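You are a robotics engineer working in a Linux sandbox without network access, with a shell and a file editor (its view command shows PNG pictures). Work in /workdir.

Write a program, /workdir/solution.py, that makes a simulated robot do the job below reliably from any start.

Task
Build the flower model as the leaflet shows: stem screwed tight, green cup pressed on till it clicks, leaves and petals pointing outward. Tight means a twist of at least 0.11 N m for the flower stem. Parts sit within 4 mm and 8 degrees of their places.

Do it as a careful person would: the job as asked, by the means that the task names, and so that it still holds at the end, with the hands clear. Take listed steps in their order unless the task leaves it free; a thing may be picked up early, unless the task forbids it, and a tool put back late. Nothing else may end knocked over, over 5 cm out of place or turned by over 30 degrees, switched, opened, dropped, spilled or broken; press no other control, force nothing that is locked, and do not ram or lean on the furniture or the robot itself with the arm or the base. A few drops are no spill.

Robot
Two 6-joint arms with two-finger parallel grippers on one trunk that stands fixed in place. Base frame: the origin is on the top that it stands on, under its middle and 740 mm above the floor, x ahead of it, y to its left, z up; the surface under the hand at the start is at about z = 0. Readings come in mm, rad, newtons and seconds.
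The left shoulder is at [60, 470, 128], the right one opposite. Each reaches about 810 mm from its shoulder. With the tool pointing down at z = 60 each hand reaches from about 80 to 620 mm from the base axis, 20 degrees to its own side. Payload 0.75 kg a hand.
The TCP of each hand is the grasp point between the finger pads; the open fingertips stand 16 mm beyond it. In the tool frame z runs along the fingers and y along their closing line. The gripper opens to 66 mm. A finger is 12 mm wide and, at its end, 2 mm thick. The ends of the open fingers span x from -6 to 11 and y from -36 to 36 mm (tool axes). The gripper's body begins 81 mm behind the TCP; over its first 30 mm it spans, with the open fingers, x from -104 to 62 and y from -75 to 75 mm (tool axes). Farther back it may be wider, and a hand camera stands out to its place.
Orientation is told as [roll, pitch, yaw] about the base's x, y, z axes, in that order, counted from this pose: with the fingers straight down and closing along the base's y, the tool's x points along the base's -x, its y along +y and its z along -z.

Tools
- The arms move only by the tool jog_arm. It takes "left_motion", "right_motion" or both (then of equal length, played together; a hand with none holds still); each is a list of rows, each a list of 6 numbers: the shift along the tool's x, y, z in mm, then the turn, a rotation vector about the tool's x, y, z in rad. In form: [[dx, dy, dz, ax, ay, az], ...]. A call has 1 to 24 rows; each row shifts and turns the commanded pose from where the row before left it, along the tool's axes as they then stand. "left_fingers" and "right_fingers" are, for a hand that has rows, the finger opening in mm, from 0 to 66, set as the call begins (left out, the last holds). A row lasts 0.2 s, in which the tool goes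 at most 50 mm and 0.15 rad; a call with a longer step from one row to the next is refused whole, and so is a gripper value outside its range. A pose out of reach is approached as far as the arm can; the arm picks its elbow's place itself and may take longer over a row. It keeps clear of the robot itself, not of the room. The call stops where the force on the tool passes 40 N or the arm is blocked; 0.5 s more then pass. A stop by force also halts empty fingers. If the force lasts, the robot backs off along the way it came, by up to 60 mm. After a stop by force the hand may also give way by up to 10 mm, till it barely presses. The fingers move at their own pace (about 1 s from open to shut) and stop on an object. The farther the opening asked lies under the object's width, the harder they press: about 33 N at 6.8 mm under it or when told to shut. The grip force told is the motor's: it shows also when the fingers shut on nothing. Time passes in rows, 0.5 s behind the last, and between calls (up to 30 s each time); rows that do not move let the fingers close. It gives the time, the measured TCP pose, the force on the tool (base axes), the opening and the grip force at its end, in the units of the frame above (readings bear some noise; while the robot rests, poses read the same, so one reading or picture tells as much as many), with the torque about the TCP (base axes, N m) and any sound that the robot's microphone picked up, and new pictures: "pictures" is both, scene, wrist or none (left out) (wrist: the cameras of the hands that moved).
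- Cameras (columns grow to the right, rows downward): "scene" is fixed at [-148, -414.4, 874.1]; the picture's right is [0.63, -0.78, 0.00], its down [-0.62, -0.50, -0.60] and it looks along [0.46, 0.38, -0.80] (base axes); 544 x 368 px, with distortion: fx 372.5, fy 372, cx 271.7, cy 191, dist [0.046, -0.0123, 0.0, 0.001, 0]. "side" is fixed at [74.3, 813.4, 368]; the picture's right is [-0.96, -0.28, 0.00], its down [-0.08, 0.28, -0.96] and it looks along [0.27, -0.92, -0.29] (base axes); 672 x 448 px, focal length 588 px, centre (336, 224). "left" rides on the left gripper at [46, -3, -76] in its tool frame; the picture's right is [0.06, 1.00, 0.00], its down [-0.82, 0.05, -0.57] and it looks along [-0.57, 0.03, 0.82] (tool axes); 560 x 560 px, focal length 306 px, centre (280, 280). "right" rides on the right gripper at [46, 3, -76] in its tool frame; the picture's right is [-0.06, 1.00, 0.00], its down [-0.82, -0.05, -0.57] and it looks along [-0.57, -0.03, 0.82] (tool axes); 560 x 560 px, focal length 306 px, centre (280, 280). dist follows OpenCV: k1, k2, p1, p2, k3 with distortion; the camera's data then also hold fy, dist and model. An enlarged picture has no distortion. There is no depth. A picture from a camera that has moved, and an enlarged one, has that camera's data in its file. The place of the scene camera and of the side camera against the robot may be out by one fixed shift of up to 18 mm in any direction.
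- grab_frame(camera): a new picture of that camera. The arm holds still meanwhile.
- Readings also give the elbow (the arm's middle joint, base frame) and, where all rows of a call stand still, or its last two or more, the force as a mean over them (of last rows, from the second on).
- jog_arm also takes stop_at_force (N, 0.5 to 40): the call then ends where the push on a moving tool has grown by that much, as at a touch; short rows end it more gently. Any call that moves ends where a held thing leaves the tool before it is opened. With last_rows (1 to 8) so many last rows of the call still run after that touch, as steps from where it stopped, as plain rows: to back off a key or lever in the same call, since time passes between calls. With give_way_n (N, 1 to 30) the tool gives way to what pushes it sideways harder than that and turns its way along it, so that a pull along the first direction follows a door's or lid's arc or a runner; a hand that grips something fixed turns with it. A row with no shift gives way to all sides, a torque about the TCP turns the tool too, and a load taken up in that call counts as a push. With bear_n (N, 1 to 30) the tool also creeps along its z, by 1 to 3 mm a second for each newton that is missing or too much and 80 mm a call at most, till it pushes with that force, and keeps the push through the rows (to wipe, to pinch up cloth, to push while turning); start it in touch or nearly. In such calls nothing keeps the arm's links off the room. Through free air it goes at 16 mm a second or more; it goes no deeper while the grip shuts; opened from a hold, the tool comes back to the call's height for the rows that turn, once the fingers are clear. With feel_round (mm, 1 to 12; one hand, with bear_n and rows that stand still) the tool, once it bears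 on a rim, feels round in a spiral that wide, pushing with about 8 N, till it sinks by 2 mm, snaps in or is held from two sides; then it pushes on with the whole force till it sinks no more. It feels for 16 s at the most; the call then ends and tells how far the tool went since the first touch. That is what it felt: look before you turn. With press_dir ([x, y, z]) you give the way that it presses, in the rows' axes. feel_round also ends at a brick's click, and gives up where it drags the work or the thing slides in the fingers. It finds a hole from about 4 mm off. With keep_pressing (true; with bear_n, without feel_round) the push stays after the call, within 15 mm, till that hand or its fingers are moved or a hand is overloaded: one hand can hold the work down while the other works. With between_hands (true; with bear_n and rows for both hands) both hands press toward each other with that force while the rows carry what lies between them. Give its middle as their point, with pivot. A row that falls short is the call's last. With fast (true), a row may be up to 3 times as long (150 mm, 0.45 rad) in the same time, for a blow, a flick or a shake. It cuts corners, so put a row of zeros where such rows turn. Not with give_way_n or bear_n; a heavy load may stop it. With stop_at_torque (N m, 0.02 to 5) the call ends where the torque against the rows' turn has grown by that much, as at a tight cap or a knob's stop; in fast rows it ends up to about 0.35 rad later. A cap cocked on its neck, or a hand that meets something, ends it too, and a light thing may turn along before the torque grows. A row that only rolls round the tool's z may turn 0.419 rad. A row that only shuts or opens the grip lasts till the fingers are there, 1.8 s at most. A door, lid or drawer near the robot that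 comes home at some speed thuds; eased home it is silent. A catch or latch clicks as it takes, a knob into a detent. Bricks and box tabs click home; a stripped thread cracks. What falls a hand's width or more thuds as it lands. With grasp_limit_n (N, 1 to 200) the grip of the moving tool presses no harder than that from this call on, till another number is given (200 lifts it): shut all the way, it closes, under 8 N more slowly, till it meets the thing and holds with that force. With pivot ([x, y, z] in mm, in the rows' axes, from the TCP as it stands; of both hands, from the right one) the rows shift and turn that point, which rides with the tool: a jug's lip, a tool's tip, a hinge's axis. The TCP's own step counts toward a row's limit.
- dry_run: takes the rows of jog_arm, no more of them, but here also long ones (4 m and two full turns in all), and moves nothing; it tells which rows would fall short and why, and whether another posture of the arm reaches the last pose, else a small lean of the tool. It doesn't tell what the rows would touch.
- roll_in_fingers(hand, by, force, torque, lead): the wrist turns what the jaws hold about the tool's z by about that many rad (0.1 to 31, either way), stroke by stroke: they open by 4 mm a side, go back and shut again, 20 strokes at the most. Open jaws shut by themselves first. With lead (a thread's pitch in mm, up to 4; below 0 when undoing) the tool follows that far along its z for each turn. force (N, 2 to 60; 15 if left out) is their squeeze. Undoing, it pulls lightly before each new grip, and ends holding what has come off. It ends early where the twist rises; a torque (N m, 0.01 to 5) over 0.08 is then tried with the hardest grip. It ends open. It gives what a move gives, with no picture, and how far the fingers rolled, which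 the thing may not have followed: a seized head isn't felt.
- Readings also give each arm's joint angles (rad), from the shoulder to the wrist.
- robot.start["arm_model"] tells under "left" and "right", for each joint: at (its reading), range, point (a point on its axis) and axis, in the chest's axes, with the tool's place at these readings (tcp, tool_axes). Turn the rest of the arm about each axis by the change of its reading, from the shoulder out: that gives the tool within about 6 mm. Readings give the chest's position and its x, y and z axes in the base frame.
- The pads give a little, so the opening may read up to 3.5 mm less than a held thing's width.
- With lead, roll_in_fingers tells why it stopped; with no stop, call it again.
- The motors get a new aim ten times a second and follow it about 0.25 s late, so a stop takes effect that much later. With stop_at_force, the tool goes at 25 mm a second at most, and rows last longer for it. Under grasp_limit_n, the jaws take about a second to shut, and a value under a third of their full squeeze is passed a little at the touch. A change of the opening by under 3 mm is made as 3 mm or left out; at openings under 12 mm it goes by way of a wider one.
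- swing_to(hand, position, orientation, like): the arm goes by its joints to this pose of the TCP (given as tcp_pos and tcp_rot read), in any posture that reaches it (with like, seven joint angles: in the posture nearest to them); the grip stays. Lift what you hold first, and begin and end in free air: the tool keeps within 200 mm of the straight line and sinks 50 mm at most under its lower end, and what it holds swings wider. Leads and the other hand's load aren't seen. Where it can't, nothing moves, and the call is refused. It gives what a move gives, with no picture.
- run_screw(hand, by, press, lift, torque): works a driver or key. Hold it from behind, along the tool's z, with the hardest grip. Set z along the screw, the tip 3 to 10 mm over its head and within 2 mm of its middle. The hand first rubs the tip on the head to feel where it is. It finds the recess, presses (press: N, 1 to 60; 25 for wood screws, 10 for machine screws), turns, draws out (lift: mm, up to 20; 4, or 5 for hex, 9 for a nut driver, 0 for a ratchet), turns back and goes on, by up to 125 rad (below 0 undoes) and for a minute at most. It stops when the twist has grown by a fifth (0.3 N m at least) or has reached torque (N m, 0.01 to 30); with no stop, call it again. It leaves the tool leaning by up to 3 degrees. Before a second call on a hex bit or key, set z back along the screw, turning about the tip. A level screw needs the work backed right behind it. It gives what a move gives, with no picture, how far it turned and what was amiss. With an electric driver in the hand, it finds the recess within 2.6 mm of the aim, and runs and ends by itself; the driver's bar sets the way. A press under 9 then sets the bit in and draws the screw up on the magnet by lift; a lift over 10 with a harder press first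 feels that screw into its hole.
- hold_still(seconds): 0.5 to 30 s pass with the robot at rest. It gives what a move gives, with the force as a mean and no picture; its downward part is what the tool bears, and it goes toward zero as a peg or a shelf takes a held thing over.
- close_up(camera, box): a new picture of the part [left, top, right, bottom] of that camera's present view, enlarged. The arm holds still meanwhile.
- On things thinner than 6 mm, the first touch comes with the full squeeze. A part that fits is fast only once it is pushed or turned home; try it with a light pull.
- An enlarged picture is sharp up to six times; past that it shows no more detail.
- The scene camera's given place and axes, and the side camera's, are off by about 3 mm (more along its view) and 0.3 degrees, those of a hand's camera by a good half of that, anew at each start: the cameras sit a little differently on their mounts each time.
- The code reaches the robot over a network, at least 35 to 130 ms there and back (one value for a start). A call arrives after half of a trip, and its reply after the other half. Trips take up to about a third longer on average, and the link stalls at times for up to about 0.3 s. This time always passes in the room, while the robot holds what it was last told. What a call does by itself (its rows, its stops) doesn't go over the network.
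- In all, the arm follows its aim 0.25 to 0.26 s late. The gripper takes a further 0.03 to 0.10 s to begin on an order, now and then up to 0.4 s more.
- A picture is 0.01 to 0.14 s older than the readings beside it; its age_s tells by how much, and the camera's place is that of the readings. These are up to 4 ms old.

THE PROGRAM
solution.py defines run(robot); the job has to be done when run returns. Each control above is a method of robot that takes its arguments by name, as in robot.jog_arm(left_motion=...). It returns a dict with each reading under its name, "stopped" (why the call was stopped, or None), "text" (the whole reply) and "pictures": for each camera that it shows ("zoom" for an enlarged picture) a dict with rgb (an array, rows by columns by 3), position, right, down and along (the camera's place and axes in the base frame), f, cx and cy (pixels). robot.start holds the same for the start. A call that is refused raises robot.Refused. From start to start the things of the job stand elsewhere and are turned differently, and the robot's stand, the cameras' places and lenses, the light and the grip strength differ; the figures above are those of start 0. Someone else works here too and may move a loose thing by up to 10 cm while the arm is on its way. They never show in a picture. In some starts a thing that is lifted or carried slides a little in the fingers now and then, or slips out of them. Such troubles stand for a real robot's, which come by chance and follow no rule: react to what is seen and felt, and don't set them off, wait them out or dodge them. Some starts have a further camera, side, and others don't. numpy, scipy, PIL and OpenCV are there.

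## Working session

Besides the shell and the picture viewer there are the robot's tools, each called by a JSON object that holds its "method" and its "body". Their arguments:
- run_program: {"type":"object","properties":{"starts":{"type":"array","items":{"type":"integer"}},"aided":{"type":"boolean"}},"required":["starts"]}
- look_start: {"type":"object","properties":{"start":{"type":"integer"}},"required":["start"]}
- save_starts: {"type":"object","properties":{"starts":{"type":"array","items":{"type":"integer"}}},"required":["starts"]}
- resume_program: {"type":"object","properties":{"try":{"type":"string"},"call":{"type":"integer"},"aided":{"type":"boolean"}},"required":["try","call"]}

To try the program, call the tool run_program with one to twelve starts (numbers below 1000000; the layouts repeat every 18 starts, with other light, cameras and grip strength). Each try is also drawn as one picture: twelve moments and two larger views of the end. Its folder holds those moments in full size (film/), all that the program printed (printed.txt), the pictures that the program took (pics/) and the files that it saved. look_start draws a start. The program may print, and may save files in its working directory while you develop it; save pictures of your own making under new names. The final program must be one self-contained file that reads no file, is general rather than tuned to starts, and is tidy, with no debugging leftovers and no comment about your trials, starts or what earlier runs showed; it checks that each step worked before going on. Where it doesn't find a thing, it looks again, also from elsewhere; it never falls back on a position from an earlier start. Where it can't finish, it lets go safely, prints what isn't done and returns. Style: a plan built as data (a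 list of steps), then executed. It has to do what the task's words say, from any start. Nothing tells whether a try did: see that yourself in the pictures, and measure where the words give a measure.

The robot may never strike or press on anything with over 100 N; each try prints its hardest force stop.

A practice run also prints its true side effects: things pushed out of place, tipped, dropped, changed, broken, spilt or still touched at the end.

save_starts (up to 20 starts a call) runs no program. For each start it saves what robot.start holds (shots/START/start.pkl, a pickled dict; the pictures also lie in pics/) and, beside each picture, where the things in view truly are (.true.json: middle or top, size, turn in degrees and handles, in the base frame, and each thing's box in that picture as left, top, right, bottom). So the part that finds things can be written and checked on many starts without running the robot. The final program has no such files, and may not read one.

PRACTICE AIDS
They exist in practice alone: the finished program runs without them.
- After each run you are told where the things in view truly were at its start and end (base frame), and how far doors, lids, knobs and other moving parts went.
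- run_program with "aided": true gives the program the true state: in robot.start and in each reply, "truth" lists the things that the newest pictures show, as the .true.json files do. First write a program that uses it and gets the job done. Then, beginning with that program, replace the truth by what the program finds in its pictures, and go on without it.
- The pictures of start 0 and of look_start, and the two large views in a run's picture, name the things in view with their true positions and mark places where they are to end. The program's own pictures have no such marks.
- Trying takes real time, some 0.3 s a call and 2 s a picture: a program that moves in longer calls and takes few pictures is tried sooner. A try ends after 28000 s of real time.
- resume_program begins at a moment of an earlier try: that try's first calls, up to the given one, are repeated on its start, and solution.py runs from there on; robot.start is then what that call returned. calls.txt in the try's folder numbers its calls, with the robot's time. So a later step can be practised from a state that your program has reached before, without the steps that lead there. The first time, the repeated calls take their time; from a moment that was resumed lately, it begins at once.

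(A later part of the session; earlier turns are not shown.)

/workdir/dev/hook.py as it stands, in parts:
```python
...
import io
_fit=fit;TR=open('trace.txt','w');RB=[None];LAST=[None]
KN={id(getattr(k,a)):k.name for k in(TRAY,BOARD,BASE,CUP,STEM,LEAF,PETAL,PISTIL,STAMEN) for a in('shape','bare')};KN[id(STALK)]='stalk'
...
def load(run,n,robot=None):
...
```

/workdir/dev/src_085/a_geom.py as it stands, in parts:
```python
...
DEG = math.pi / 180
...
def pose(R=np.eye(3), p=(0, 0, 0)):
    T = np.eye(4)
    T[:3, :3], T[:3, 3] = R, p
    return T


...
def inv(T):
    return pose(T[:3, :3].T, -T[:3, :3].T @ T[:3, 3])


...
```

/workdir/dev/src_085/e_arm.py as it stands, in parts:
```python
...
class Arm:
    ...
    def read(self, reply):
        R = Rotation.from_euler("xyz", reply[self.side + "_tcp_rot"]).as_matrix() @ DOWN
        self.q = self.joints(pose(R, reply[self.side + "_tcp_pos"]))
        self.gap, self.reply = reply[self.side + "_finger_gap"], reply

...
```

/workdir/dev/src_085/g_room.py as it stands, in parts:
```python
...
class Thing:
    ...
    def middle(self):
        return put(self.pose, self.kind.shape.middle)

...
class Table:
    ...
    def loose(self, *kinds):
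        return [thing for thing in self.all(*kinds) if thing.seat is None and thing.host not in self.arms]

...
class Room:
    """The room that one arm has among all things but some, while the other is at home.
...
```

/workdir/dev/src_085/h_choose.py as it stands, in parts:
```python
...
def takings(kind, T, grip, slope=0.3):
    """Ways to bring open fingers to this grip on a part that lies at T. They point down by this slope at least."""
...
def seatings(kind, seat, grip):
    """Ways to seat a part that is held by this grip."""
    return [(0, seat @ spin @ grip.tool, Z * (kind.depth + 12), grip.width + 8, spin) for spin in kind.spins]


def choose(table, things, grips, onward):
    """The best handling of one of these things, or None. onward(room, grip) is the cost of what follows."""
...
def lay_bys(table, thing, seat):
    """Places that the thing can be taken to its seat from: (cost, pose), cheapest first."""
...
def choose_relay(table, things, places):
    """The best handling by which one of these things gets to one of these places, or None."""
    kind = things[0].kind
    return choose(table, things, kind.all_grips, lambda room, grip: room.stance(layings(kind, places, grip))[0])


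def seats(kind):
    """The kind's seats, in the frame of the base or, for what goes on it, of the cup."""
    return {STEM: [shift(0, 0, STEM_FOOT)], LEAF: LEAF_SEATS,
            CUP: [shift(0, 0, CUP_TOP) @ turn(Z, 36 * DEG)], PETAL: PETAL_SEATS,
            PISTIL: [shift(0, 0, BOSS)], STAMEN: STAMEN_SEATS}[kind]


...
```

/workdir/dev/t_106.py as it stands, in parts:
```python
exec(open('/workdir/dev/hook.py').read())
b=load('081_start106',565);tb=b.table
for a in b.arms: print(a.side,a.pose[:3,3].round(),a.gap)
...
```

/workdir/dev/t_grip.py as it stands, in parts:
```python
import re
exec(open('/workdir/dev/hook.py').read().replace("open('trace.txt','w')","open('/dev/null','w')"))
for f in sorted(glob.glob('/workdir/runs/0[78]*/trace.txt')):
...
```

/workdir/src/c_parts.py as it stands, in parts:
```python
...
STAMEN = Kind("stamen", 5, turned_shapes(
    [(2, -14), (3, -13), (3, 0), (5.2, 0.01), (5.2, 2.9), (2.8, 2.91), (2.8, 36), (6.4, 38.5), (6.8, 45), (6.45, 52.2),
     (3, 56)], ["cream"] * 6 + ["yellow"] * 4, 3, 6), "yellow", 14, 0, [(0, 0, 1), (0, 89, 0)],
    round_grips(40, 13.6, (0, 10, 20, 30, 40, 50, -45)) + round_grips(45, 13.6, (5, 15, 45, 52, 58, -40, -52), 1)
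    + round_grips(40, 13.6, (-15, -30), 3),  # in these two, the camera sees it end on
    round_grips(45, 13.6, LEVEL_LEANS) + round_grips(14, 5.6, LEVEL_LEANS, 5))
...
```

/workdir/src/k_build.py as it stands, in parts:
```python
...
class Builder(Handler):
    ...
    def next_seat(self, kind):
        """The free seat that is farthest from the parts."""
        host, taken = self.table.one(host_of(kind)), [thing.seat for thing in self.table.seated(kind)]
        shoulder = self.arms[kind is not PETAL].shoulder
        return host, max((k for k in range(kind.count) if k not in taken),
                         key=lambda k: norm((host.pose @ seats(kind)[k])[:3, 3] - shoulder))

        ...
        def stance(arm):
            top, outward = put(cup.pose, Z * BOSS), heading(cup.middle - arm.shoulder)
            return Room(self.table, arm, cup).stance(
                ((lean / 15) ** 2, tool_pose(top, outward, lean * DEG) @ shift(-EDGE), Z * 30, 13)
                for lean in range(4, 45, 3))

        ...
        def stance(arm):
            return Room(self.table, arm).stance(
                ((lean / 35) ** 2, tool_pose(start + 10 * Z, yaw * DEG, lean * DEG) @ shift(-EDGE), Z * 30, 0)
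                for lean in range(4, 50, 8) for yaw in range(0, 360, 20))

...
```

{"method": "run_program", "body": {"starts": [140,141,142,143,144,145,146,147,148,149]}}

```text
start 140: the program ran to its end; ended at 1121 s after 846 calls; force stops 0; side effects: none; picture: runs/090_start140/film.png
truly, at the start (base frame, mm): flower model base middle [354.0, 7.0, 26.0], turned -90.0 degrees; model petal middle [128.0, 319.0, 4.0], turned -95.0 degrees; model petal middle [345.0, 284.0, 35.0], turned -90.0 degrees; model petal middle [508.0, 347.0, 8.0], turned -155.0 degrees; model petal middle [300.0, 164.0, 35.0], turned -90.0 degrees; model petal middle [390.0, 164.0, 35.0], turned -90.0 degrees; model leaf middle [460.0, -340.0, 41.0], turned -90.0 degrees; model leaf middle [395.0, -340.0, 41.0], turned -90.0 degrees; model stamen middle [253.0, -195.0, 44.0], turned -90.0 degrees; model stamen middle [253.0, -237.0, 44.0], turned -90.0 degrees; model stamen middle [253.0, -279.0, 44.0], turned -90.0 degrees; model stamen middle [253.0, -321.0, 44.0], turned -90.0 degrees; model stamen middle [253.0, -363.0, 44.0], turned -90.0 degrees; model pistil middle [328.0, -386.0, 47.0], turned -83.0 degrees; flower stem middle [305.0, -230.0, 67.0], turned -90.0 degrees; sepal cup middle [400.0, -195.0, 34.0], turned -90.0 degrees
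truly, at the end (base frame, mm): flower model base middle [358.0, 10.0, 26.0], turned -93.0 degrees; model petal middle [282.0, -43.0, 184.0], turned -145.0 degrees; model petal middle [450.0, 7.0, 184.0], turned -1.0 degrees; model petal middle [384.0, -79.0, 184.0], turned -73.0 degrees; model petal middle [285.0, 66.0, 185.0], turned 143.0 degrees; model petal middle [389.0, 96.0, 185.0], turned 71.0 degrees; model leaf middle [323.0, -69.0, 50.0], turned -113.0 degrees; model leaf middle [333.0, 92.0, 50.0], turned 107.0 degrees; model stamen middle [386.0, 29.0, 195.0], turned -172.0 degrees; model stamen middle [348.0, 42.0, 195.0], turned -104.0 degrees; model stamen middle [346.0, -23.0, 194.0], turned -93.0 degrees; model stamen middle [324.0, 10.0, 194.0], turned -110.0 degrees; model stamen middle [385.0, -12.0, 194.0], turned -66.0 degrees; model pistil middle [358.0, 9.0, 213.0], turned -76.0 degrees; flower stem middle [358.0, 10.0, 91.0], turned -84.0 degrees; sepal cup middle [350.0, 10.0, 163.0], turned -91.0 degrees
The flower is built.

start 141: the program ran to its end; ended at 1053 s after 820 calls; force stops 0; side effects: none; picture: runs/090_start141/film.png
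truly, at the start (base frame, mm): flower model base middle [350.0, -17.0, 26.0], turned -12.0 degrees; model petal middle [199.0, 316.0, 15.0], turned 4.0 degrees; model petal middle [330.0, 283.0, 35.0], turned -89.0 degrees; model petal middle [497.0, 357.0, 4.0], turned -72.0 degrees; model petal middle [286.0, 163.0, 35.0], turned -89.0 degrees; model petal middle [376.0, 164.0, 35.0], turned -89.0 degrees; model leaf middle [501.0, -376.0, 3.0], turned -108.0 degrees; model leaf middle [329.0, -402.0, 7.0], turned 116.0 degrees; model stamen middle [245.0, -197.0, 44.0], turned -89.0 degrees; model stamen middle [245.0, -239.0, 44.0], turned -89.0 degrees; model stamen middle [246.0, -281.0, 44.0], turned -89.0 degrees; model stamen middle [247.0, -323.0, 44.0], turned -89.0 degrees; model stamen middle [247.0, -365.0, 44.0], turned -89.0 degrees; model pistil middle [211.0, -376.0, 47.0], turned 107.0 degrees; flower stem middle [297.0, -231.0, 67.0], turned -89.0 degrees; sepal cup middle [391.0, -195.0, 34.0], turned -89.0 degrees
truly, at the end (base frame, mm): flower model base middle [350.0, -17.0, 26.0], turned -12.0 degrees; model petal middle [441.0, -7.0, 185.0], turned 7.0 degrees; model petal middle [366.0, 72.0, 186.0], turned 79.0 degrees; model petal middle [389.0, -102.0, 183.0], turned -65.0 degrees; model petal middle [268.0, 26.0, 185.0], turned 151.0 degrees; model petal middle [283.0, -82.0, 183.0], turned -137.0 degrees; model leaf middle [423.0, -62.0, 50.0], turned -32.0 degrees; model leaf middle [265.0, -30.0, 50.0], turned -172.0 degrees; model stamen middle [374.0, 5.0, 195.0], turned -122.0 degrees; model stamen middle [379.0, -35.0, 194.0], turned -3.0 degrees; model stamen middle [335.0, 12.0, 195.0], turned -156.0 degrees; model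 stamen middle [315.0, -23.0, 194.0], turned -110.0 degrees; model stamen middle [343.0, -52.0, 194.0], turned -55.0 degrees; model pistil middle [349.0, -19.0, 213.0], turned -103.0 degrees; flower stem middle [350.0, -17.0, 91.0], turned -23.0 degrees; sepal cup middle [342.0, -19.0, 163.0], turned -83.0 degrees
put in petal 2: the petal is not where it was
The flower is built.

start 142: the program ran to its end; ended at 1046 s after 596 calls; force stops 0; side effects: none; picture: runs/090_start142/film.png
truly, at the start (base frame, mm): flower model base middle [256.0, 46.0, 26.0], turned 87.0 degrees; model petal middle [258.0, 398.0, 14.0], turned -45.0 degrees; model petal middle [345.0, 334.0, 35.0], turned -90.0 degrees; model petal middle [430.0, 334.0, 35.0], turned -90.0 degrees; model petal middle [300.0, 214.0, 35.0], turned -90.0 degrees; model petal middle [390.0, 214.0, 35.0], turned -90.0 degrees; model leaf middle [460.0, -290.0, 41.0], turned -90.0 degrees; model leaf middle [395.0, -290.0, 41.0], turned -90.0 degrees; model stamen middle [253.0, -145.0, 44.0], turned -90.0 degrees; model stamen middle [253.0, -187.0, 44.0], turned -90.0 degrees; model stamen middle [253.0, -229.0, 44.0], turned -90.0 degrees; model stamen middle [253.0, -271.0, 44.0], turned -90.0 degrees; model stamen middle [253.0, -313.0, 44.0], turned -90.0 degrees; model pistil middle [196.0, -188.0, 47.0], turned 141.0 degrees; flower stem middle [305.0, -180.0, 67.0], turned -90.0 degrees; sepal cup middle [400.0, -145.0, 34.0], turned -90.0 degrees
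truly, at the end (base frame, mm): flower model base middle [256.0, 45.0, 26.0], turned 86.0 degrees; model petal middle [327.0, -14.0, 185.0], turned -40.0 degrees; model petal middle [222.0, -41.0, 184.0], turned -112.0 degrees; model petal middle [334.0, 95.0, 185.0], turned 32.0 degrees; model petal middle [233.0, 134.0, 184.0], turned 104.0 degrees; model petal middle [164.0, 51.0, 183.0], turned 176.0 degrees; model leaf middle [280.0, -37.0, 50.0], turned -74.0 degrees; model leaf middle [290.0, 124.0, 50.0], turned 66.0 degrees; model stamen middle [253.0, -145.0, 44.0], turned -90.0 degrees; model stamen middle [253.0, -187.0, 44.0], turned -90.0 degrees; model stamen middle [253.0, -229.0, 44.0], turned -90.0 degrees; model stamen middle [253.0, -271.0, 44.0], turned -90.0 degrees; model stamen middle [253.0, -313.0, 44.0], turned -90.0 degrees; model pistil middle [255.0, 45.0, 213.0], turned 149.0 degrees; flower stem middle [256.0, 45.0, 91.0], turned -94.0 degrees; sepal cup middle [250.0, 41.0, 163.0], turned -58.0 degrees
put in stamen 1: there is no clear way for the arm
put in stamen 1: there is no clear way for the arm
put in stamen 1: there is no clear way for the arm
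put in stamen 1: there is no clear way for the arm
put in stamen 1: there is no clear way for the arm
put in stamen 1: there is no clear way for the arm
put in stamen 1: there is no clear way for the arm
put in stamen 1: there is no clear way for the arm
Not done: put in stamen 1; put in stamen 2; put in stamen 3; put in stamen 4; put in stamen 5; set the cup level; check the flower

start 143: the program ran to its end; ended at 1079 s after 781 calls; force stops 0; side effects: none; picture: runs/090_start143/film.png
truly, at the start (base frame, mm): flower model base middle [263.0, 36.0, 26.0], turned -171.0 degrees; model petal middle [203.0, 389.0, 11.0], turned -54.0 degrees; model petal middle [328.0, 335.0, 35.0], turned -89.0 degrees; model petal middle [523.0, 321.0, 4.0], turned 113.0 degrees; model petal middle [286.0, 214.0, 35.0], turned -89.0 degrees; model petal middle [376.0, 216.0, 35.0], turned -89.0 degrees; model leaf middle [523.0, -363.0, 3.0], turned 29.0 degrees; model leaf middle [393.0, -288.0, 41.0], turned -89.0 degrees; model stamen middle [248.0, -146.0, 44.0], turned -89.0 degrees; model stamen middle [249.0, -188.0, 44.0], turned -89.0 degrees; model stamen middle [250.0, -230.0, 44.0], turned -89.0 degrees; model stamen middle [251.0, -272.0, 44.0], turned -89.0 degrees; model stamen middle [252.0, -314.0, 44.0], turned -89.0 degrees; model pistil middle [325.0, -347.0, 47.0], turned -175.0 degrees; flower stem middle [301.0, -180.0, 67.0], turned -89.0 degrees; sepal cup middle [394.0, -142.0, 34.0], turned -89.0 degrees
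truly, at the end (base frame, mm): flower model base middle [264.0, 35.0, 26.0], turned -172.0 degrees; model petal middle [200.0, 101.0, 185.0], turned 134.0 degrees; model petal middle [308.0, 116.0, 185.0], turned 62.0 degrees; model petal middle [276.0, -57.0, 184.0], turned -82.0 degrees; model petal middle [181.0, -5.0, 184.0], turned -154.0 degrees; model petal middle [355.0, 19.0, 184.0], turned -10.0 degrees; model leaf middle [340.0, 75.0, 50.0], turned 28.0 degrees; model leaf middle [180.0, 53.0, 50.0], turned 168.0 degrees; model stamen middle [259.0, 68.0, 194.0], turned 112.0 degrees; model stamen middle [295.0, 49.0, 194.0], turned 65.0 degrees; model stamen middle [287.0, 10.0, 194.0], turned -42.0 degrees; model stamen middle [248.0, 4.0, 194.0], turned -73.0 degrees; model stamen middle [231.0, 41.0, 194.0], turned -133.0 degrees; model pistil middle [264.0, 35.0, 213.0], turned -119.0 degrees; flower stem middle [264.0, 35.0, 91.0], turned -91.0 degrees; sepal cup middle [257.0, 36.0, 163.0], turned -100.0 degrees
The flower is built.

start 144: the program ran to its end; ended at 1098 s after 792 calls; force stops 0; side effects: none; picture: runs/090_start144/film.png
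truly, at the start (base frame, mm): flower model base middle [338.0, -11.0, 26.0], turned 87.0 degrees; model petal middle [213.0, 347.0, 5.0], turned 25.0 degrees; model petal middle [345.0, 284.0, 35.0], turned -90.0 degrees; model petal middle [430.0, 284.0, 35.0], turned -90.0 degrees; model petal middle [300.0, 164.0, 35.0], turned -90.0 degrees; model petal middle [390.0, 164.0, 35.0], turned -90.0 degrees; model leaf middle [460.0, -340.0, 41.0], turned -90.0 degrees; model leaf middle [341.0, -431.0, 3.0], turned -166.0 degrees; model stamen middle [253.0, -195.0, 44.0], turned -90.0 degrees; model stamen middle [253.0, -237.0, 44.0], turned -90.0 degrees; model stamen middle [253.0, -279.0, 44.0], turned -90.0 degrees; model stamen middle [253.0, -321.0, 44.0], turned -90.0 degrees; model stamen middle [253.0, -363.0, 44.0], turned -90.0 degrees; model pistil middle [278.0, -137.0, 47.0], turned 37.0 degrees; flower stem middle [305.0, -230.0, 67.0], turned -90.0 degrees; sepal cup middle [400.0, -195.0, 34.0], turned -90.0 degrees
truly, at the end (base frame, mm): flower model base middle [339.0, -12.0, 26.0], turned 86.0 degrees; model petal middle [247.0, -5.0, 184.0], turned 175.0 degrees; model petal middle [409.0, -72.0, 184.0], turned -41.0 degrees; model petal middle [303.0, -97.0, 184.0], turned -113.0 degrees; model petal middle [418.0, 35.0, 185.0], turned 31.0 degrees; model petal middle [317.0, 77.0, 184.0], turned 103.0 degrees; model leaf middle [374.0, 66.0, 50.0], turned 66.0 degrees; model leaf middle [362.0, -95.0, 50.0], turned -74.0 degrees; model stamen middle [352.0, 19.0, 194.0], turned -127.0 degrees; model stamen middle [313.0, 10.0, 194.0], turned -160.0 degrees; model stamen middle [310.0, -30.0, 194.0], turned -87.0 degrees; model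 stamen middle [347.0, -45.0, 194.0], turned -35.0 degrees; model stamen middle [373.0, -15.0, 194.0], turned -99.0 degrees; model pistil middle [338.0, -12.0, 213.0], turned 65.0 degrees; flower stem middle [339.0, -12.0, 91.0], turned -74.0 degrees; sepal cup middle [332.0, -16.0, 163.0], turned -59.0 degrees
The flower is built.

start 145: the program ran to its end; ended at 1081 s after 863 calls; force stops 0; side effects: none; picture: runs/090_start145/film.png
truly, at the start (base frame, mm): flower model base middle [332.0, 121.0, 26.0], turned -175.0 degrees; model petal middle [126.0, 320.0, 4.0], turned -31.0 degrees; model petal middle [343.0, 392.0, 35.0], turned -90.0 degrees; model petal middle [510.0, 430.0, 5.0], turned 116.0 degrees; model petal middle [297.0, 272.0, 35.0], turned -90.0 degrees; model petal middle [387.0, 272.0, 35.0], turned -90.0 degrees; model leaf middle [474.0, -306.0, 7.0], turned 96.0 degrees; model leaf middle [391.0, -233.0, 41.0], turned -90.0 degrees; model stamen middle [249.0, -87.0, 44.0], turned -90.0 degrees; model stamen middle [249.0, -129.0, 44.0], turned -90.0 degrees; model stamen middle [249.0, -171.0, 44.0], turned -90.0 degrees; model stamen middle [249.0, -213.0, 44.0], turned -90.0 degrees; model stamen middle [248.0, -255.0, 44.0], turned -90.0 degrees; model pistil middle [296.0, -249.0, 47.0], turned -95.0 degrees; flower stem middle [301.0, -122.0, 67.0], turned -90.0 degrees; sepal cup middle [396.0, -87.0, 34.0], turned -90.0 degrees
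truly, at the end (base frame, mm): flower model base middle [332.0, 121.0, 26.0], turned -175.0 degrees; model petal middle [247.0, 84.0, 185.0], turned -158.0 degrees; model petal middle [422.0, 98.0, 183.0], turned -14.0 degrees; model petal middle [339.0, 27.0, 182.0], turned -86.0 degrees; model petal middle [273.0, 189.0, 188.0], turned 130.0 degrees; model petal middle [381.0, 198.0, 186.0], turned 58.0 degrees; model leaf middle [410.0, 157.0, 50.0], turned 25.0 degrees; model leaf middle [249.0, 143.0, 50.0], turned 165.0 degrees; model stamen middle [330.0, 153.0, 196.0], turned -97.0 degrees; model stamen middle [364.0, 132.0, 195.0], turned -145.0 degrees; model stamen middle [299.0, 127.0, 195.0], turned -61.0 degrees; model stamen middle [355.0, 93.0, 194.0], turned 42.0 degrees; model stamen middle [315.0, 90.0, 194.0], turned 1.0 degrees; model pistil middle [333.0, 118.0, 214.0], turned -161.0 degrees; flower stem middle [332.0, 121.0, 91.0], turned -64.0 degrees; sepal cup middle [325.0, 122.0, 163.0], turned -104.0 degrees
The flower is built.

start 146: the program ran to its end; ended at 1032 s after 770 calls; force stops 0; side effects: none; picture: runs/090_start146/film.png
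truly, at the start (base frame, mm): flower model base middle [289.0, 104.0, 26.0], turned -88.0 degrees; model petal middle [181.0, 284.0, 8.0], turned 15.0 degrees; model petal middle [321.0, 423.0, 10.0], turned -93.0 degrees; model petal middle [430.0, 384.0, 35.0], turned -90.0 degrees; model petal middle [300.0, 264.0, 35.0], turned -90.0 degrees; model petal middle [390.0, 264.0, 35.0], turned -90.0 degrees; model leaf middle [460.0, -240.0, 41.0], turned -90.0 degrees; model leaf middle [355.0, -308.0, 7.0], turned 41.0 degrees; model stamen middle [253.0, -95.0, 44.0], turned -90.0 degrees; model stamen middle [253.0, -137.0, 44.0], turned -90.0 degrees; model stamen middle [253.0, -179.0, 44.0], turned -90.0 degrees; model stamen middle [253.0, -221.0, 44.0], turned -90.0 degrees; model stamen middle [253.0, -263.0, 44.0], turned -90.0 degrees; model pistil middle [244.0, -45.0, 47.0], turned 159.0 degrees; flower stem middle [305.0, -130.0, 67.0], turned -90.0 degrees; sepal cup middle [406.0, -68.0, 34.0], turned 1.0 degrees
truly, at the end (base frame, mm): flower model base middle [289.0, 103.0, 26.0], turned -89.0 degrees; model petal middle [320.0, 15.0, 183.0], turned -70.0 degrees; model petal middle [314.0, 190.0, 187.0], turned 74.0 degrees; model petal middle [381.0, 104.0, 186.0], turned 2.0 degrees; model petal middle [213.0, 154.0, 184.0], turned 146.0 degrees; model petal middle [215.0, 46.0, 182.0], turned -142.0 degrees; model leaf middle [262.0, 21.0, 50.0], turned -109.0 degrees; model leaf middle [258.0, 182.0, 50.0], turned 111.0 degrees; model stamen middle [315.0, 122.0, 195.0], turned -173.0 degrees; model stamen middle [277.0, 134.0, 195.0], turned -103.0 degrees; model stamen middle [316.0, 82.0, 194.0], turned 42.0 degrees; model stamen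 middle [254.0, 100.0, 194.0], turned 1.0 degrees; model stamen middle [279.0, 69.0, 194.0], turned -14.0 degrees; model pistil middle [288.0, 101.0, 213.0], turned -2.0 degrees; flower stem middle [289.0, 103.0, 91.0], turned -85.0 degrees; sepal cup middle [287.0, 95.0, 163.0], turned -16.0 degrees
The flower is built.

start 147: the program ran to its end; ended at 1078 s after 826 calls; force stops 0; side effects: none; picture: runs/090_start147/film.png
truly, at the start (base frame, mm): flower model base middle [306.0, -46.0, 26.0], turned -90.0 degrees; model petal middle [194.0, 283.0, 8.0], turned -30.0 degrees; model petal middle [339.0, 347.0, 11.0], turned -37.0 degrees; model petal middle [485.0, 361.0, 8.0], turned -89.0 degrees; model petal middle [189.0, 155.0, 8.0], turned 30.0 degrees; model petal middle [386.0, 148.0, 35.0], turned -90.0 degrees; model leaf middle [457.0, -356.0, 41.0], turned -90.0 degrees; model leaf middle [392.0, -357.0, 41.0], turned -90.0 degrees; model stamen middle [250.0, -211.0, 44.0], turned -90.0 degrees; model stamen middle [250.0, -253.0, 44.0], turned -90.0 degrees; model stamen middle [250.0, -295.0, 44.0], turned -90.0 degrees; model stamen middle [250.0, -337.0, 44.0], turned -90.0 degrees; model stamen middle [250.0, -379.0, 44.0], turned -90.0 degrees; model pistil middle [251.0, -158.0, 47.0], turned 36.0 degrees; flower stem middle [302.0, -246.0, 67.0], turned -90.0 degrees; sepal cup middle [396.0, -211.0, 34.0], turned -90.0 degrees
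truly, at the end (base frame, mm): flower model base middle [307.0, -47.0, 26.0], turned -91.0 degrees; model petal middle [334.0, -135.0, 184.0], turned -73.0 degrees; model petal middle [233.0, 9.0, 185.0], turned 143.0 degrees; model petal middle [399.0, -49.0, 184.0], turned -1.0 degrees; model petal middle [231.0, -100.0, 184.0], turned -145.0 degrees; model petal middle [336.0, 40.0, 185.0], turned 71.0 degrees; model leaf middle [276.0, -127.0, 50.0], turned -111.0 degrees; model leaf middle [278.0, 34.0, 50.0], turned 109.0 degrees; model stamen middle [295.0, -79.0, 194.0], turned -67.0 degrees; model stamen middle [272.0, -47.0, 194.0], turned -91.0 degrees; model stamen middle [333.0, -67.0, 194.0], turned -8.0 degrees; model stamen middle [296.0, -15.0, 194.0], turned -30.0 degrees; model stamen middle [334.0, -28.0, 194.0], turned -54.0 degrees; model pistil middle [306.0, -47.0, 213.0], turned 98.0 degrees; flower stem middle [307.0, -47.0, 91.0], turned -73.0 degrees; sepal cup middle [299.0, -47.0, 163.0], turned -91.0 degrees
The flower is built.

start 148: the program ran to its end; ended at 1065 s after 813 calls; force stops 0; side effects: none; picture: runs/090_start148/film.png
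truly, at the start (base frame, mm): flower model base middle [323.0, -3.0, 26.0], turned -19.0 degrees; model petal middle [203.0, 331.0, 6.0], turned -112.0 degrees; model petal middle [345.0, 284.0, 35.0], turned -90.0 degrees; model petal middle [467.0, 305.0, 15.0], turned 155.0 degrees; model petal middle [300.0, 164.0, 35.0], turned -90.0 degrees; model petal middle [390.0, 164.0, 35.0], turned -90.0 degrees; model leaf middle [460.0, -340.0, 41.0], turned -90.0 degrees; model leaf middle [395.0, -340.0, 41.0], turned -90.0 degrees; model stamen middle [253.0, -195.0, 44.0], turned -90.0 degrees; model stamen middle [253.0, -237.0, 44.0], turned -90.0 degrees; model stamen middle [253.0, -279.0, 44.0], turned -90.0 degrees; model stamen middle [253.0, -321.0, 44.0], turned -90.0 degrees; model stamen middle [253.0, -363.0, 44.0], turned -90.0 degrees; model pistil middle [295.0, -384.0, 47.0], turned -88.0 degrees; flower stem middle [305.0, -230.0, 67.0], turned -90.0 degrees; sepal cup middle [400.0, -195.0, 34.0], turned -90.0 degrees
truly, at the end (base frame, mm): flower model base middle [323.0, -3.0, 26.0], turned -19.0 degrees; model petal middle [352.0, 84.0, 185.0], turned 71.0 degrees; model petal middle [349.0, -92.0, 184.0], turned -73.0 degrees; model petal middle [249.0, 52.0, 184.0], turned 143.0 degrees; model petal middle [247.0, -57.0, 184.0], turned -145.0 degrees; model petal middle [415.0, -5.0, 185.0], turned -1.0 degrees; model leaf middle [237.0, -6.0, 50.0], turned -179.0 degrees; model leaf middle [390.0, -56.0, 50.0], turned -39.0 degrees; model stamen middle [350.0, 15.0, 194.0], turned 59.0 degrees; model stamen middle [313.0, 29.0, 194.0], turned -54.0 degrees; model stamen middle [349.0, -24.0, 194.0], turned -40.0 degrees; model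 stamen middle [311.0, -36.0, 194.0], turned -50.0 degrees; model stamen middle [289.0, -3.0, 194.0], turned -96.0 degrees; model pistil middle [322.0, -4.0, 213.0], turned -15.0 degrees; flower stem middle [323.0, -3.0, 91.0], turned -75.0 degrees; sepal cup middle [315.0, -3.0, 163.0], turned -91.0 degrees
The flower is built.

start 149: the program ran to its end; ended at 1080 s after 805 calls; force stops 0; side effects: none; picture: runs/090_start149/film.png
truly, at the start (base frame, mm): flower model base middle [311.0, 26.0, 26.0], turned 9.0 degrees; model petal middle [180.0, 285.0, 8.0], turned 2.0 degrees; model petal middle [342.0, 288.0, 35.0], turned -90.0 degrees; model petal middle [482.0, 376.0, 4.0], turned 173.0 degrees; model petal middle [296.0, 168.0, 35.0], turned -90.0 degrees; model petal middle [386.0, 168.0, 35.0], turned -90.0 degrees; model leaf middle [478.0, -401.0, 7.0], turned 84.0 degrees; model leaf middle [389.0, -336.0, 41.0], turned -90.0 degrees; model stamen middle [248.0, -191.0, 44.0], turned -90.0 degrees; model stamen middle [248.0, -233.0, 44.0], turned -90.0 degrees; model stamen middle [247.0, -275.0, 44.0], turned -90.0 degrees; model stamen middle [247.0, -317.0, 44.0], turned -90.0 degrees; model stamen middle [247.0, -359.0, 44.0], turned -90.0 degrees; model pistil middle [188.0, -254.0, 47.0], turned -133.0 degrees; flower stem middle [300.0, -226.0, 67.0], turned -90.0 degrees; sepal cup middle [394.0, -191.0, 34.0], turned -90.0 degrees
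truly, at the end (base frame, mm): flower model base middle [311.0, 26.0, 26.0], turned 9.0 degrees; model petal middle [377.0, -39.0, 184.0], turned -44.0 degrees; model petal middle [269.0, -57.0, 183.0], turned -116.0 degrees; model petal middle [392.0, 68.0, 186.0], turned 28.0 degrees; model petal middle [219.0, 39.0, 183.0], turned 172.0 degrees; model petal middle [295.0, 116.0, 185.0], turned 100.0 degrees; model leaf middle [395.0, 9.0, 50.0], turned -11.0 degrees; model leaf middle [236.0, -15.0, 50.0], turned -151.0 degrees; model stamen middle [325.0, 55.0, 195.0], turned -123.0 degrees; model stamen middle [344.0, 20.0, 195.0], turned 67.0 degrees; model stamen middle [286.0, 49.0, 194.0], turned -60.0 degrees; model stamen middle [280.0, 9.0, 194.0], turned -77.0 degrees; model stamen middle [316.0, -8.0, 194.0], turned -10.0 degrees; model pistil middle [310.0, 25.0, 213.0], turned -102.0 degrees; flower stem middle [311.0, 26.0, 91.0], turned -118.0 degrees; sepal cup middle [304.0, 22.0, 163.0], turned -62.0 degrees
The flower is built.
```

```bash
cd /workdir && tail -75 runs/090_start142/calls.txt | cut -c1-130 | head -60; cat runs/084_start124/printed.txt; grep -nE "SETBACK|STATE|TAKE" runs/084_start124/trace.txt | tail -22
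```

```text
522 752.3 s jog_arm
523 754.0 s jog_arm
524 754.1 s close_up
525 757.3 s jog_arm
526 761.0 s jog_arm
527 761.1 s grab_frame
528 761.5 s close_up
529 762.4 s jog_arm
530 763.6 s jog_arm
531 763.8 s close_up
532 764.6 s jog_arm
533 766.1 s jog_arm
534 766.9 s jog_arm
535 767.8 s jog_arm
536 769.0 s jog_arm
537 770.4 s jog_arm
538 770.5 s close_up
539 776.8 s jog_arm
540 779.5 s jog_arm
541 779.6 s close_up
542 780.6 s jog_arm
543 780.7 s close_up
544 782.0 s jog_arm
545 782.9 s jog_arm
546 783.9 s jog_arm
547 785.0 s jog_arm
548 786.2 s jog_arm
549 787.2 s jog_arm
550 788.1 s jog_arm
551 788.9 s jog_arm
552 789.7 s jog_arm
553 790.9 s jog_arm
554 791.7 s jog_arm
555 792.8 s jog_arm
556 794.4 s jog_arm
557 794.5 s close_up
558 826.7 s jog_arm
559 859.2 s jog_arm
560 859.3 s grab_frame
561 862.9 s jog_arm
562 863.0 s grab_frame
563 866.7 s jog_arm
564 866.8 s grab_frame
565 869.0 s jog_arm
566 869.2 s grab_frame
567 873.4 s jog_arm
568 875.9 s jog_arm
569 876.0 s grab_frame
570 879.5 s jog_arm
571 879.6 s grab_frame
572 883.1 s jog_arm
573 883.2 s grab_frame
574 885.5 s jog_arm
575 885.7 s grab_frame
576 919.7 s jog_arm
577 952.1 s jog_arm
578 952.2 s grab_frame
579 955.8 s jog_arm
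580 955.9 s grab_frame
581 959.4 s jog_arm
put in stamen 1: there is no clear way for the arm
put in stamen 1: the stamen cannot be taken as planned
The flower is built.
270:469 TAKE petal left cost 1.3 lean 8 off [-0.2  0.5 -0.6 -0.4 -0.2 -0.2] gap 12.3
296:496 STATE put in petal 4
299:507 TAKE petal left cost 1.4 lean 3 off [ 0.4 -0.1 -0.6 -0.2  0.1  0.1] gap 12.6
319:531 STATE put in petal 5
322:543 TAKE pistil right cost 1.1 lean 15 off [ 5.1 -1.7 22.9] gap 24.3
339:563 STATE put in the pistil
340:564 SETBACK there is no clear way for the arm
341:564 STATE setback
344:571 SETBACK the stamen cannot be taken as planned
345:571 STATE setback
348:581 TAKE stamen left cost 10.2 lean 51 off [33.8  0.5 42.1] gap 11.7
365:604 STATE put in stamen 1
368:614 TAKE stamen right cost 1.6 lean 40 off [28.7  0.3 46.5] gap 11.7
394:637 STATE put in stamen 2
397:649 TAKE stamen right cost 2.7 lean 40 off [30.1  0.5 46.8] gap 11.7
418:671 STATE put in stamen 3
421:680 TAKE stamen right cost 0.3 lean 20 off [17.1 -0.3 53.2] gap 11.7
442:705 STATE put in stamen 4
445:715 TAKE stamen right cost 1.3 lean 20 off [17.  -0.  53.4] gap 11.7
463:737 STATE put in stamen 5
492:755 STATE check the flower
493:757 STATE take the hands clear
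```

View /workdir/runs/090_start142/film.png

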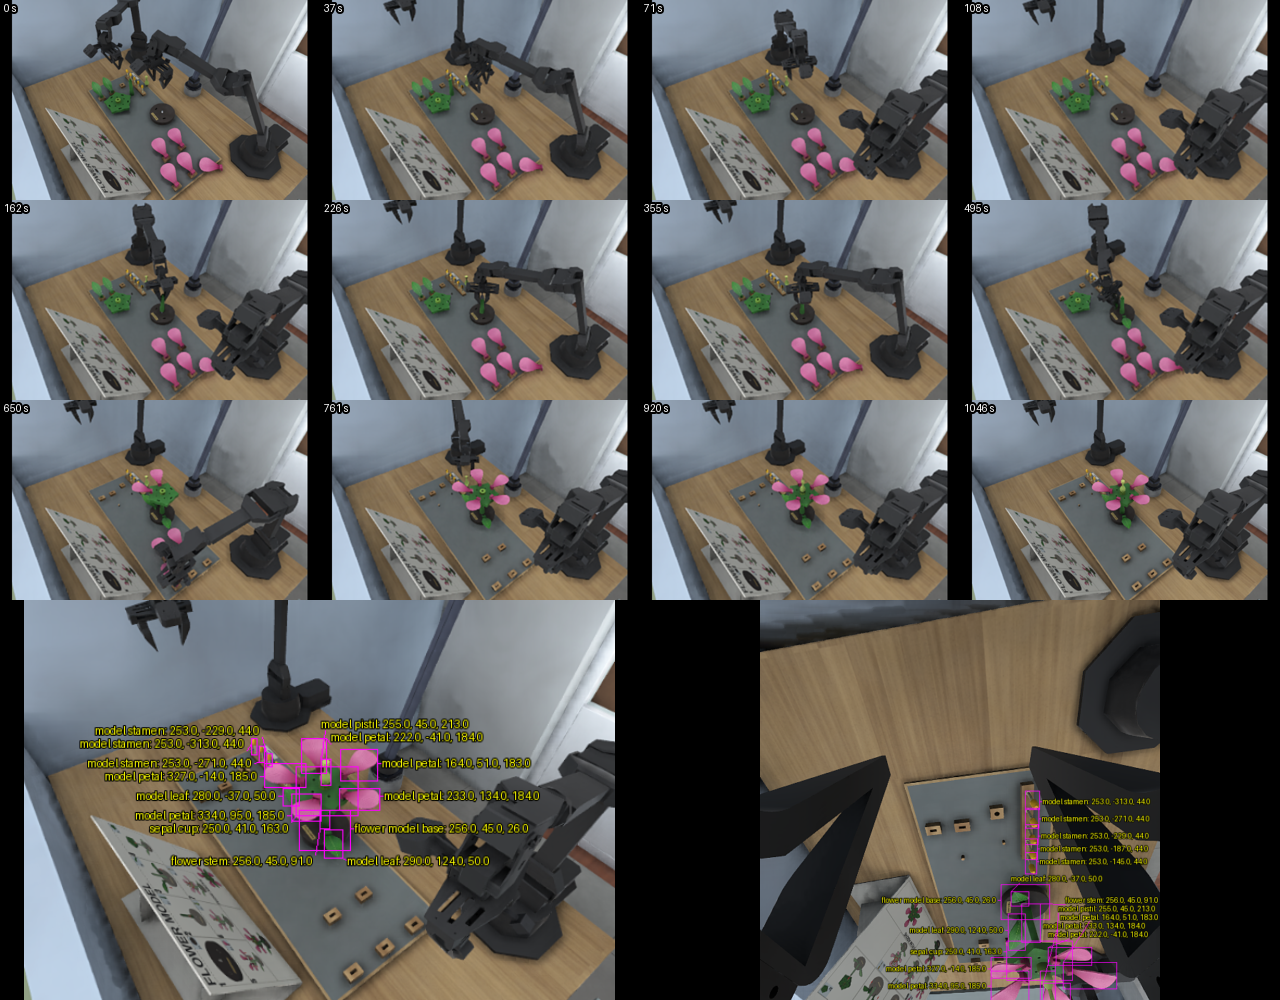

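```bash
cd /workdir && cat > dev/t_124.py <<'E'
import re,time
exec(open('/workdir/dev/hook.py').read().replace("open('trace.txt','w')","open('/dev/null','w')"))
for run,n in (('084_start124',563),('081_start106',599)):
    b=load(run,n);T=b.table;host,k=b.next_seat(STAMEN)
    print(run,'seat',k,'errors',[(a.errors/DEG).round(1) for a in b.arms])
    for j in range(5):
        seat=host.pose@seats(STAMEN)[j];print(' seat',j,seat[:3,3].round())
        for arm in b.arms:
            room=Room(T,arm)
            print('   ',arm.side,[(round(math.degrees(math.asin(-inv(g.tool)[0,2]))),round(float(c+g.cost),1)) for g in STAMEN.grips for c in [room.stance(seatings(STAMEN,seat,g))[0]] if c<99])
    for th in T.loose(STAMEN):
        print(' take',th.middle.round())
        for arm in b.arms:
            room=Room(T,arm,th)
            print('   ',arm.side,[(round(math.degrees(math.asin(-inv(g.tool)[0,2]))),round(float(c),1)) for g in STAMEN.grips for c in [room.stance(takings(STAMEN,th.pose,g))[0]] if c<99])
    seat=host.pose@seats(STAMEN)[k];things=T.loose(STAMEN)
    p=choose(T,things,STAMEN.grips,lambda room,g:room.stance(seatings(STAMEN,seat,g))[0]);print('direct',p.arm.side,p.cost)
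    t=time.time();places=lay_bys(T,things[0],seat);r=choose_relay(T,things,places);print('relay',r and (r.arm.side,r.cost),places[0][0],time.time()-t)
E
python3 dev/t_124.py
```

```text
084_start124 seat 0 errors [array([-0.2, -0.4,  0.8,  2. ,  0.5, -0.5, -0.1,  0.1, -0.3]), array([-1.5,  0.3, -0.2,  3.4,  1. , -3.5, -0.4,  0.3, -0.2])]
 seat 0 [267.  80. 173.]
    left [(0, 0.0), (10, 0.1), (20, 0.3), (30, 0.7), (40, 1.3), (50, 2.1), (-45, 2.1), (5, 1.0), (15, 1.2), (45, 2.7), (52, 3.3), (58, 3.9), (-40, 2.7), (-52, 3.6), (-15, 3.5), (-30, 4.1)]
    right []
 seat 1 [228.  70. 173.]
    left [(0, 0.1), (10, 0.1), (20, 0.3), (30, 0.7), (40, 1.3), (50, 2.1), (-45, 2.1), (5, 1.0), (15, 1.2), (45, 2.7), (52, 3.3), (58, 3.9), (-40, 2.7), (-52, 3.6), (-15, 3.6), (-30, 4.1)]
    right [(30, 3.5), (40, 2.4), (50, 4.5), (-45, 4.5), (45, 5.1), (52, 5.1), (58, 5.3), (-40, 4.0), (-52, 5.3), (-30, 5.8)]
 seat 2 [226.  30. 173.]
    left [(0, 0.1), (10, 0.1), (20, 0.4), (30, 0.8), (40, 1.9), (50, 2.6), (-45, 2.5), (5, 1.1), (15, 1.2), (45, 3.3), (52, 3.8), (58, 4.4), (-40, 3.4), (-52, 4.1), (-15, 3.5), (-30, 4.4)]
    right [(10, 1.6), (20, 0.3), (30, 0.7), (40, 1.3), (50, 2.1), (-45, 2.1), (15, 1.4), (45, 2.7), (52, 3.3), (58, 3.9), (-40, 2.7), (-52, 3.7), (-15, 3.8), (-30, 4.2)]
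 seat 3 [263.  15. 173.]
    left [(0, 2.2), (10, 0.3), (20, 17.4), (30, 21.4), (40, 5.2), (50, 5.1), (-45, 4.5), (5, 1.7), (15, 1.6), (45, 4.9), (52, 6.2), (58, 7.4), (-40, 4.6), (-52, 7.2), (-30, 11.6)]
    right [(10, 1.5), (20, 0.3), (30, 0.7), (40, 1.3), (50, 2.1), (-45, 2.1), (15, 1.3), (45, 2.7), (52, 3.3), (58, 3.9), (-40, 2.7), (-52, 3.6), (-15, 3.8), (-30, 4.1)]
 seat 4 [289.  46. 173.]
    left [(0, 0.4), (10, 0.2), (20, 0.5), (30, 0.9), (40, 1.6), (50, 2.3), (-45, 2.2), (5, 1.1), (15, 1.5), (45, 2.8), (52, 3.4), (58, 4.1), (-40, 2.8), (-52, 3.8), (-15, 3.7), (-30, 4.3)]
    right [(30, 2.3), (40, 1.5), (50, 2.2), (-45, 2.2), (45, 2.9), (52, 3.4), (58, 4.0), (-40, 3.0), (-52, 3.8), (-30, 5.0)]
 take [ 253. -142.   46.]
    left [(-45, 18.7), (45, 5.9), (-52, 8.3)]
    right [(0, 0.7), (10, 0.7), (20, 0.0), (30, 0.0), (40, 0.1), (50, 0.1), (-45, 0.0), (5, 1.6), (15, 0.0), (45, 0.1), (52, 0.1), (58, 0.2), (-40, 0.0), (-52, 0.1), (-15, 0.0), (-30, 0.0)]
 take [ 252. -269.   45.]
    left []
    right [(0, 0.0), (10, 0.0), (20, 0.0), (30, 0.1), (40, 0.2), (50, 0.2), (-45, 0.0), (5, 0.0), (15, 0.0), (45, 0.1), (52, 0.2), (58, 0.2), (-40, 0.0), (-52, 0.0), (-15, 0.0), (-30, 0.0)]
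 take [ 252. -227.   44.]
    left []
    right [(0, 0.0), (10, 0.0), (20, 0.0), (30, 0.1), (40, 0.1), (50, 0.2), (-45, 0.0), (5, 0.0), (15, 0.0), (45, 0.1), (52, 0.2), (58, 0.2), (-40, 0.0), (-52, 0.1), (-15, 0.0), (-30, 0.0)]
 take [ 252. -185.   45.]
    left [(50, 12.0), (-45, 17.8), (52, 6.7), (58, 16.3), (-52, 5.1)]
    right [(0, 0.0), (10, 0.0), (20, 0.0), (30, 0.1), (40, 0.1), (50, 0.1), (-45, 0.0), (5, 0.0), (15, 0.0), (45, 0.1), (52, 0.2), (58, 0.2), (-40, 0.0), (-52, 0.0), (-15, 0.0), (-30, 0.0)]
 take [ 252. -311.   46.]
    left []
    right [(0, 0.0), (10, 0.0), (20, 0.0), (30, 0.0), (40, 0.1), (50, 0.2), (-45, 0.0), (5, 0.0), (15, 0.0), (45, 0.1), (52, 0.2), (58, 0.2), (-40, 0.0), (-52, 0.0), (-15, 0.0), (-30, 0.0)]
direct left 8.574040764963302
relay ('left', np.float64(12.04721506084774)) 2.7823853108114243 31.171221256256104
081_start106 seat 1 errors [array([-0.2, -0.1,  0.6,  1.9,  0.7, -0.4, -0.2,  0. , -0.3]), array([-1.5, -0.1,  0.1,  3.4,  1.1, -3.4, -0.2,  0.1, -0.2])]
 seat 0 [267.  79. 173.]
    left []
    right []
 seat 1 [229.  69. 173.]
    left [(0, 0.0), (10, 0.1), (20, 0.3), (30, 0.7), (40, 1.3), (50, 2.1), (-45, 2.1), (5, 1.0), (15, 1.2), (45, 2.7), (52, 3.3), (58, 3.9), (-40, 2.7), (-52, 3.6), (-15, 3.6), (-30, 4.1)]
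    right [(30, 3.1), (40, 2.5), (50, 4.4), (-45, 4.4), (45, 4.9), (52, 4.6), (58, 5.0), (-40, 4.4), (-52, 5.0), (-30, 5.6)]
 seat 2 [226.  29. 173.]
    left [(0, 0.1), (10, 0.1), (20, 0.4), (30, 0.8), (40, 2.2), (50, 2.7), (-45, 2.7), (5, 1.1), (15, 1.2), (45, 3.2), (52, 3.6), (58, 4.5), (-40, 3.3), (-52, 4.0), (-15, 3.6), (-30, 4.5)]
    right [(10, 1.4), (20, 0.3), (30, 0.7), (40, 1.3), (50, 2.1), (-45, 2.1), (15, 1.3), (45, 2.7), (52, 3.3), (58, 3.9), (-40, 2.7), (-52, 3.7), (-15, 3.8), (-30, 4.2)]
 seat 3 [263.  14. 173.]
    left [(10, 0.5), (40, 9.8), (50, 5.8), (-45, 5.5), (5, 1.9), (15, 1.9), (45, 6.1), (52, 6.6), (58, 14.7), (-40, 6.0), (-52, 13.5), (-30, 19.6)]
    right [(10, 1.3), (20, 0.3), (30, 0.7), (40, 1.3), (50, 2.1), (-45, 2.1), (15, 1.3), (45, 2.7), (52, 3.3), (58, 3.9), (-40, 2.7), (-52, 3.6), (-15, 3.7), (-30, 4.1)]
 seat 4 [289.  45. 173.]
    left [(0, 0.5), (10, 0.1), (20, 0.5), (30, 0.9), (40, 1.5), (50, 2.2), (-45, 2.1), (5, 1.2), (15, 1.4), (45, 2.8), (52, 3.4), (58, 4.0), (-40, 2.8), (-52, 3.7), (-15, 3.7), (-30, 4.3)]
    right [(30, 2.3), (40, 1.7), (50, 2.3), (-45, 2.3), (45, 2.8), (52, 3.4), (58, 4.2), (-40, 2.8), (-52, 3.7), (-30, 5.2)]
 take [ 252. -144.   46.]
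    left [(-45, 22.8), (45, 9.4), (-52, 5.3)]
    right [(0, 0.6), (10, 0.8), (20, 0.0), (30, 0.1), (40, 0.1), (50, 0.1), (-45, 0.0), (5, 1.7), (15, 0.0), (45, 0.1), (52, 0.1), (58, 0.2), (-40, 0.0), (-52, 0.1), (-15, 0.0), (-30, 0.0)]
 take [ 249. -227.   44.]
    left []
    right [(0, 0.0), (10, 0.0), (20, 0.0), (30, 0.1), (40, 0.1), (50, 0.2), (-45, 0.0), (5, 0.0), (15, 0.0), (45, 0.1), (52, 0.2), (58, 0.2), (-40, 0.0), (-52, 0.1), (-15, 0.0), (-30, 0.0)]
 take [ 250. -310.   46.]
    left []
    right [(0, 0.0), (10, 0.0), (20, 0.0), (30, 0.0), (40, 0.1), (50, 0.2), (-45, 0.0), (5, 0.0), (15, 0.0), (45, 0.1), (52, 0.2), (58, 0.2), (-40, 0.0), (-52, 0.0), (-15, 0.0), (-30, 0.0)]
 take [ 247. -267.   46.]
    left []
    right [(0, 0.0), (10, 0.0), (20, 0.0), (30, 0.1), (40, 0.2), (50, 0.2), (-45, 0.0), (5, 0.0), (15, 0.0), (45, 0.2), (52, 0.2), (58, 0.3), (-40, 0.0), (-52, 0.0), (-15, 0.0), (-30, 0.0)]
direct right 2.673827812474382
relay ('right', np.float64(7.942974883618531)) 2.778589312867102 22.977046489715576
```

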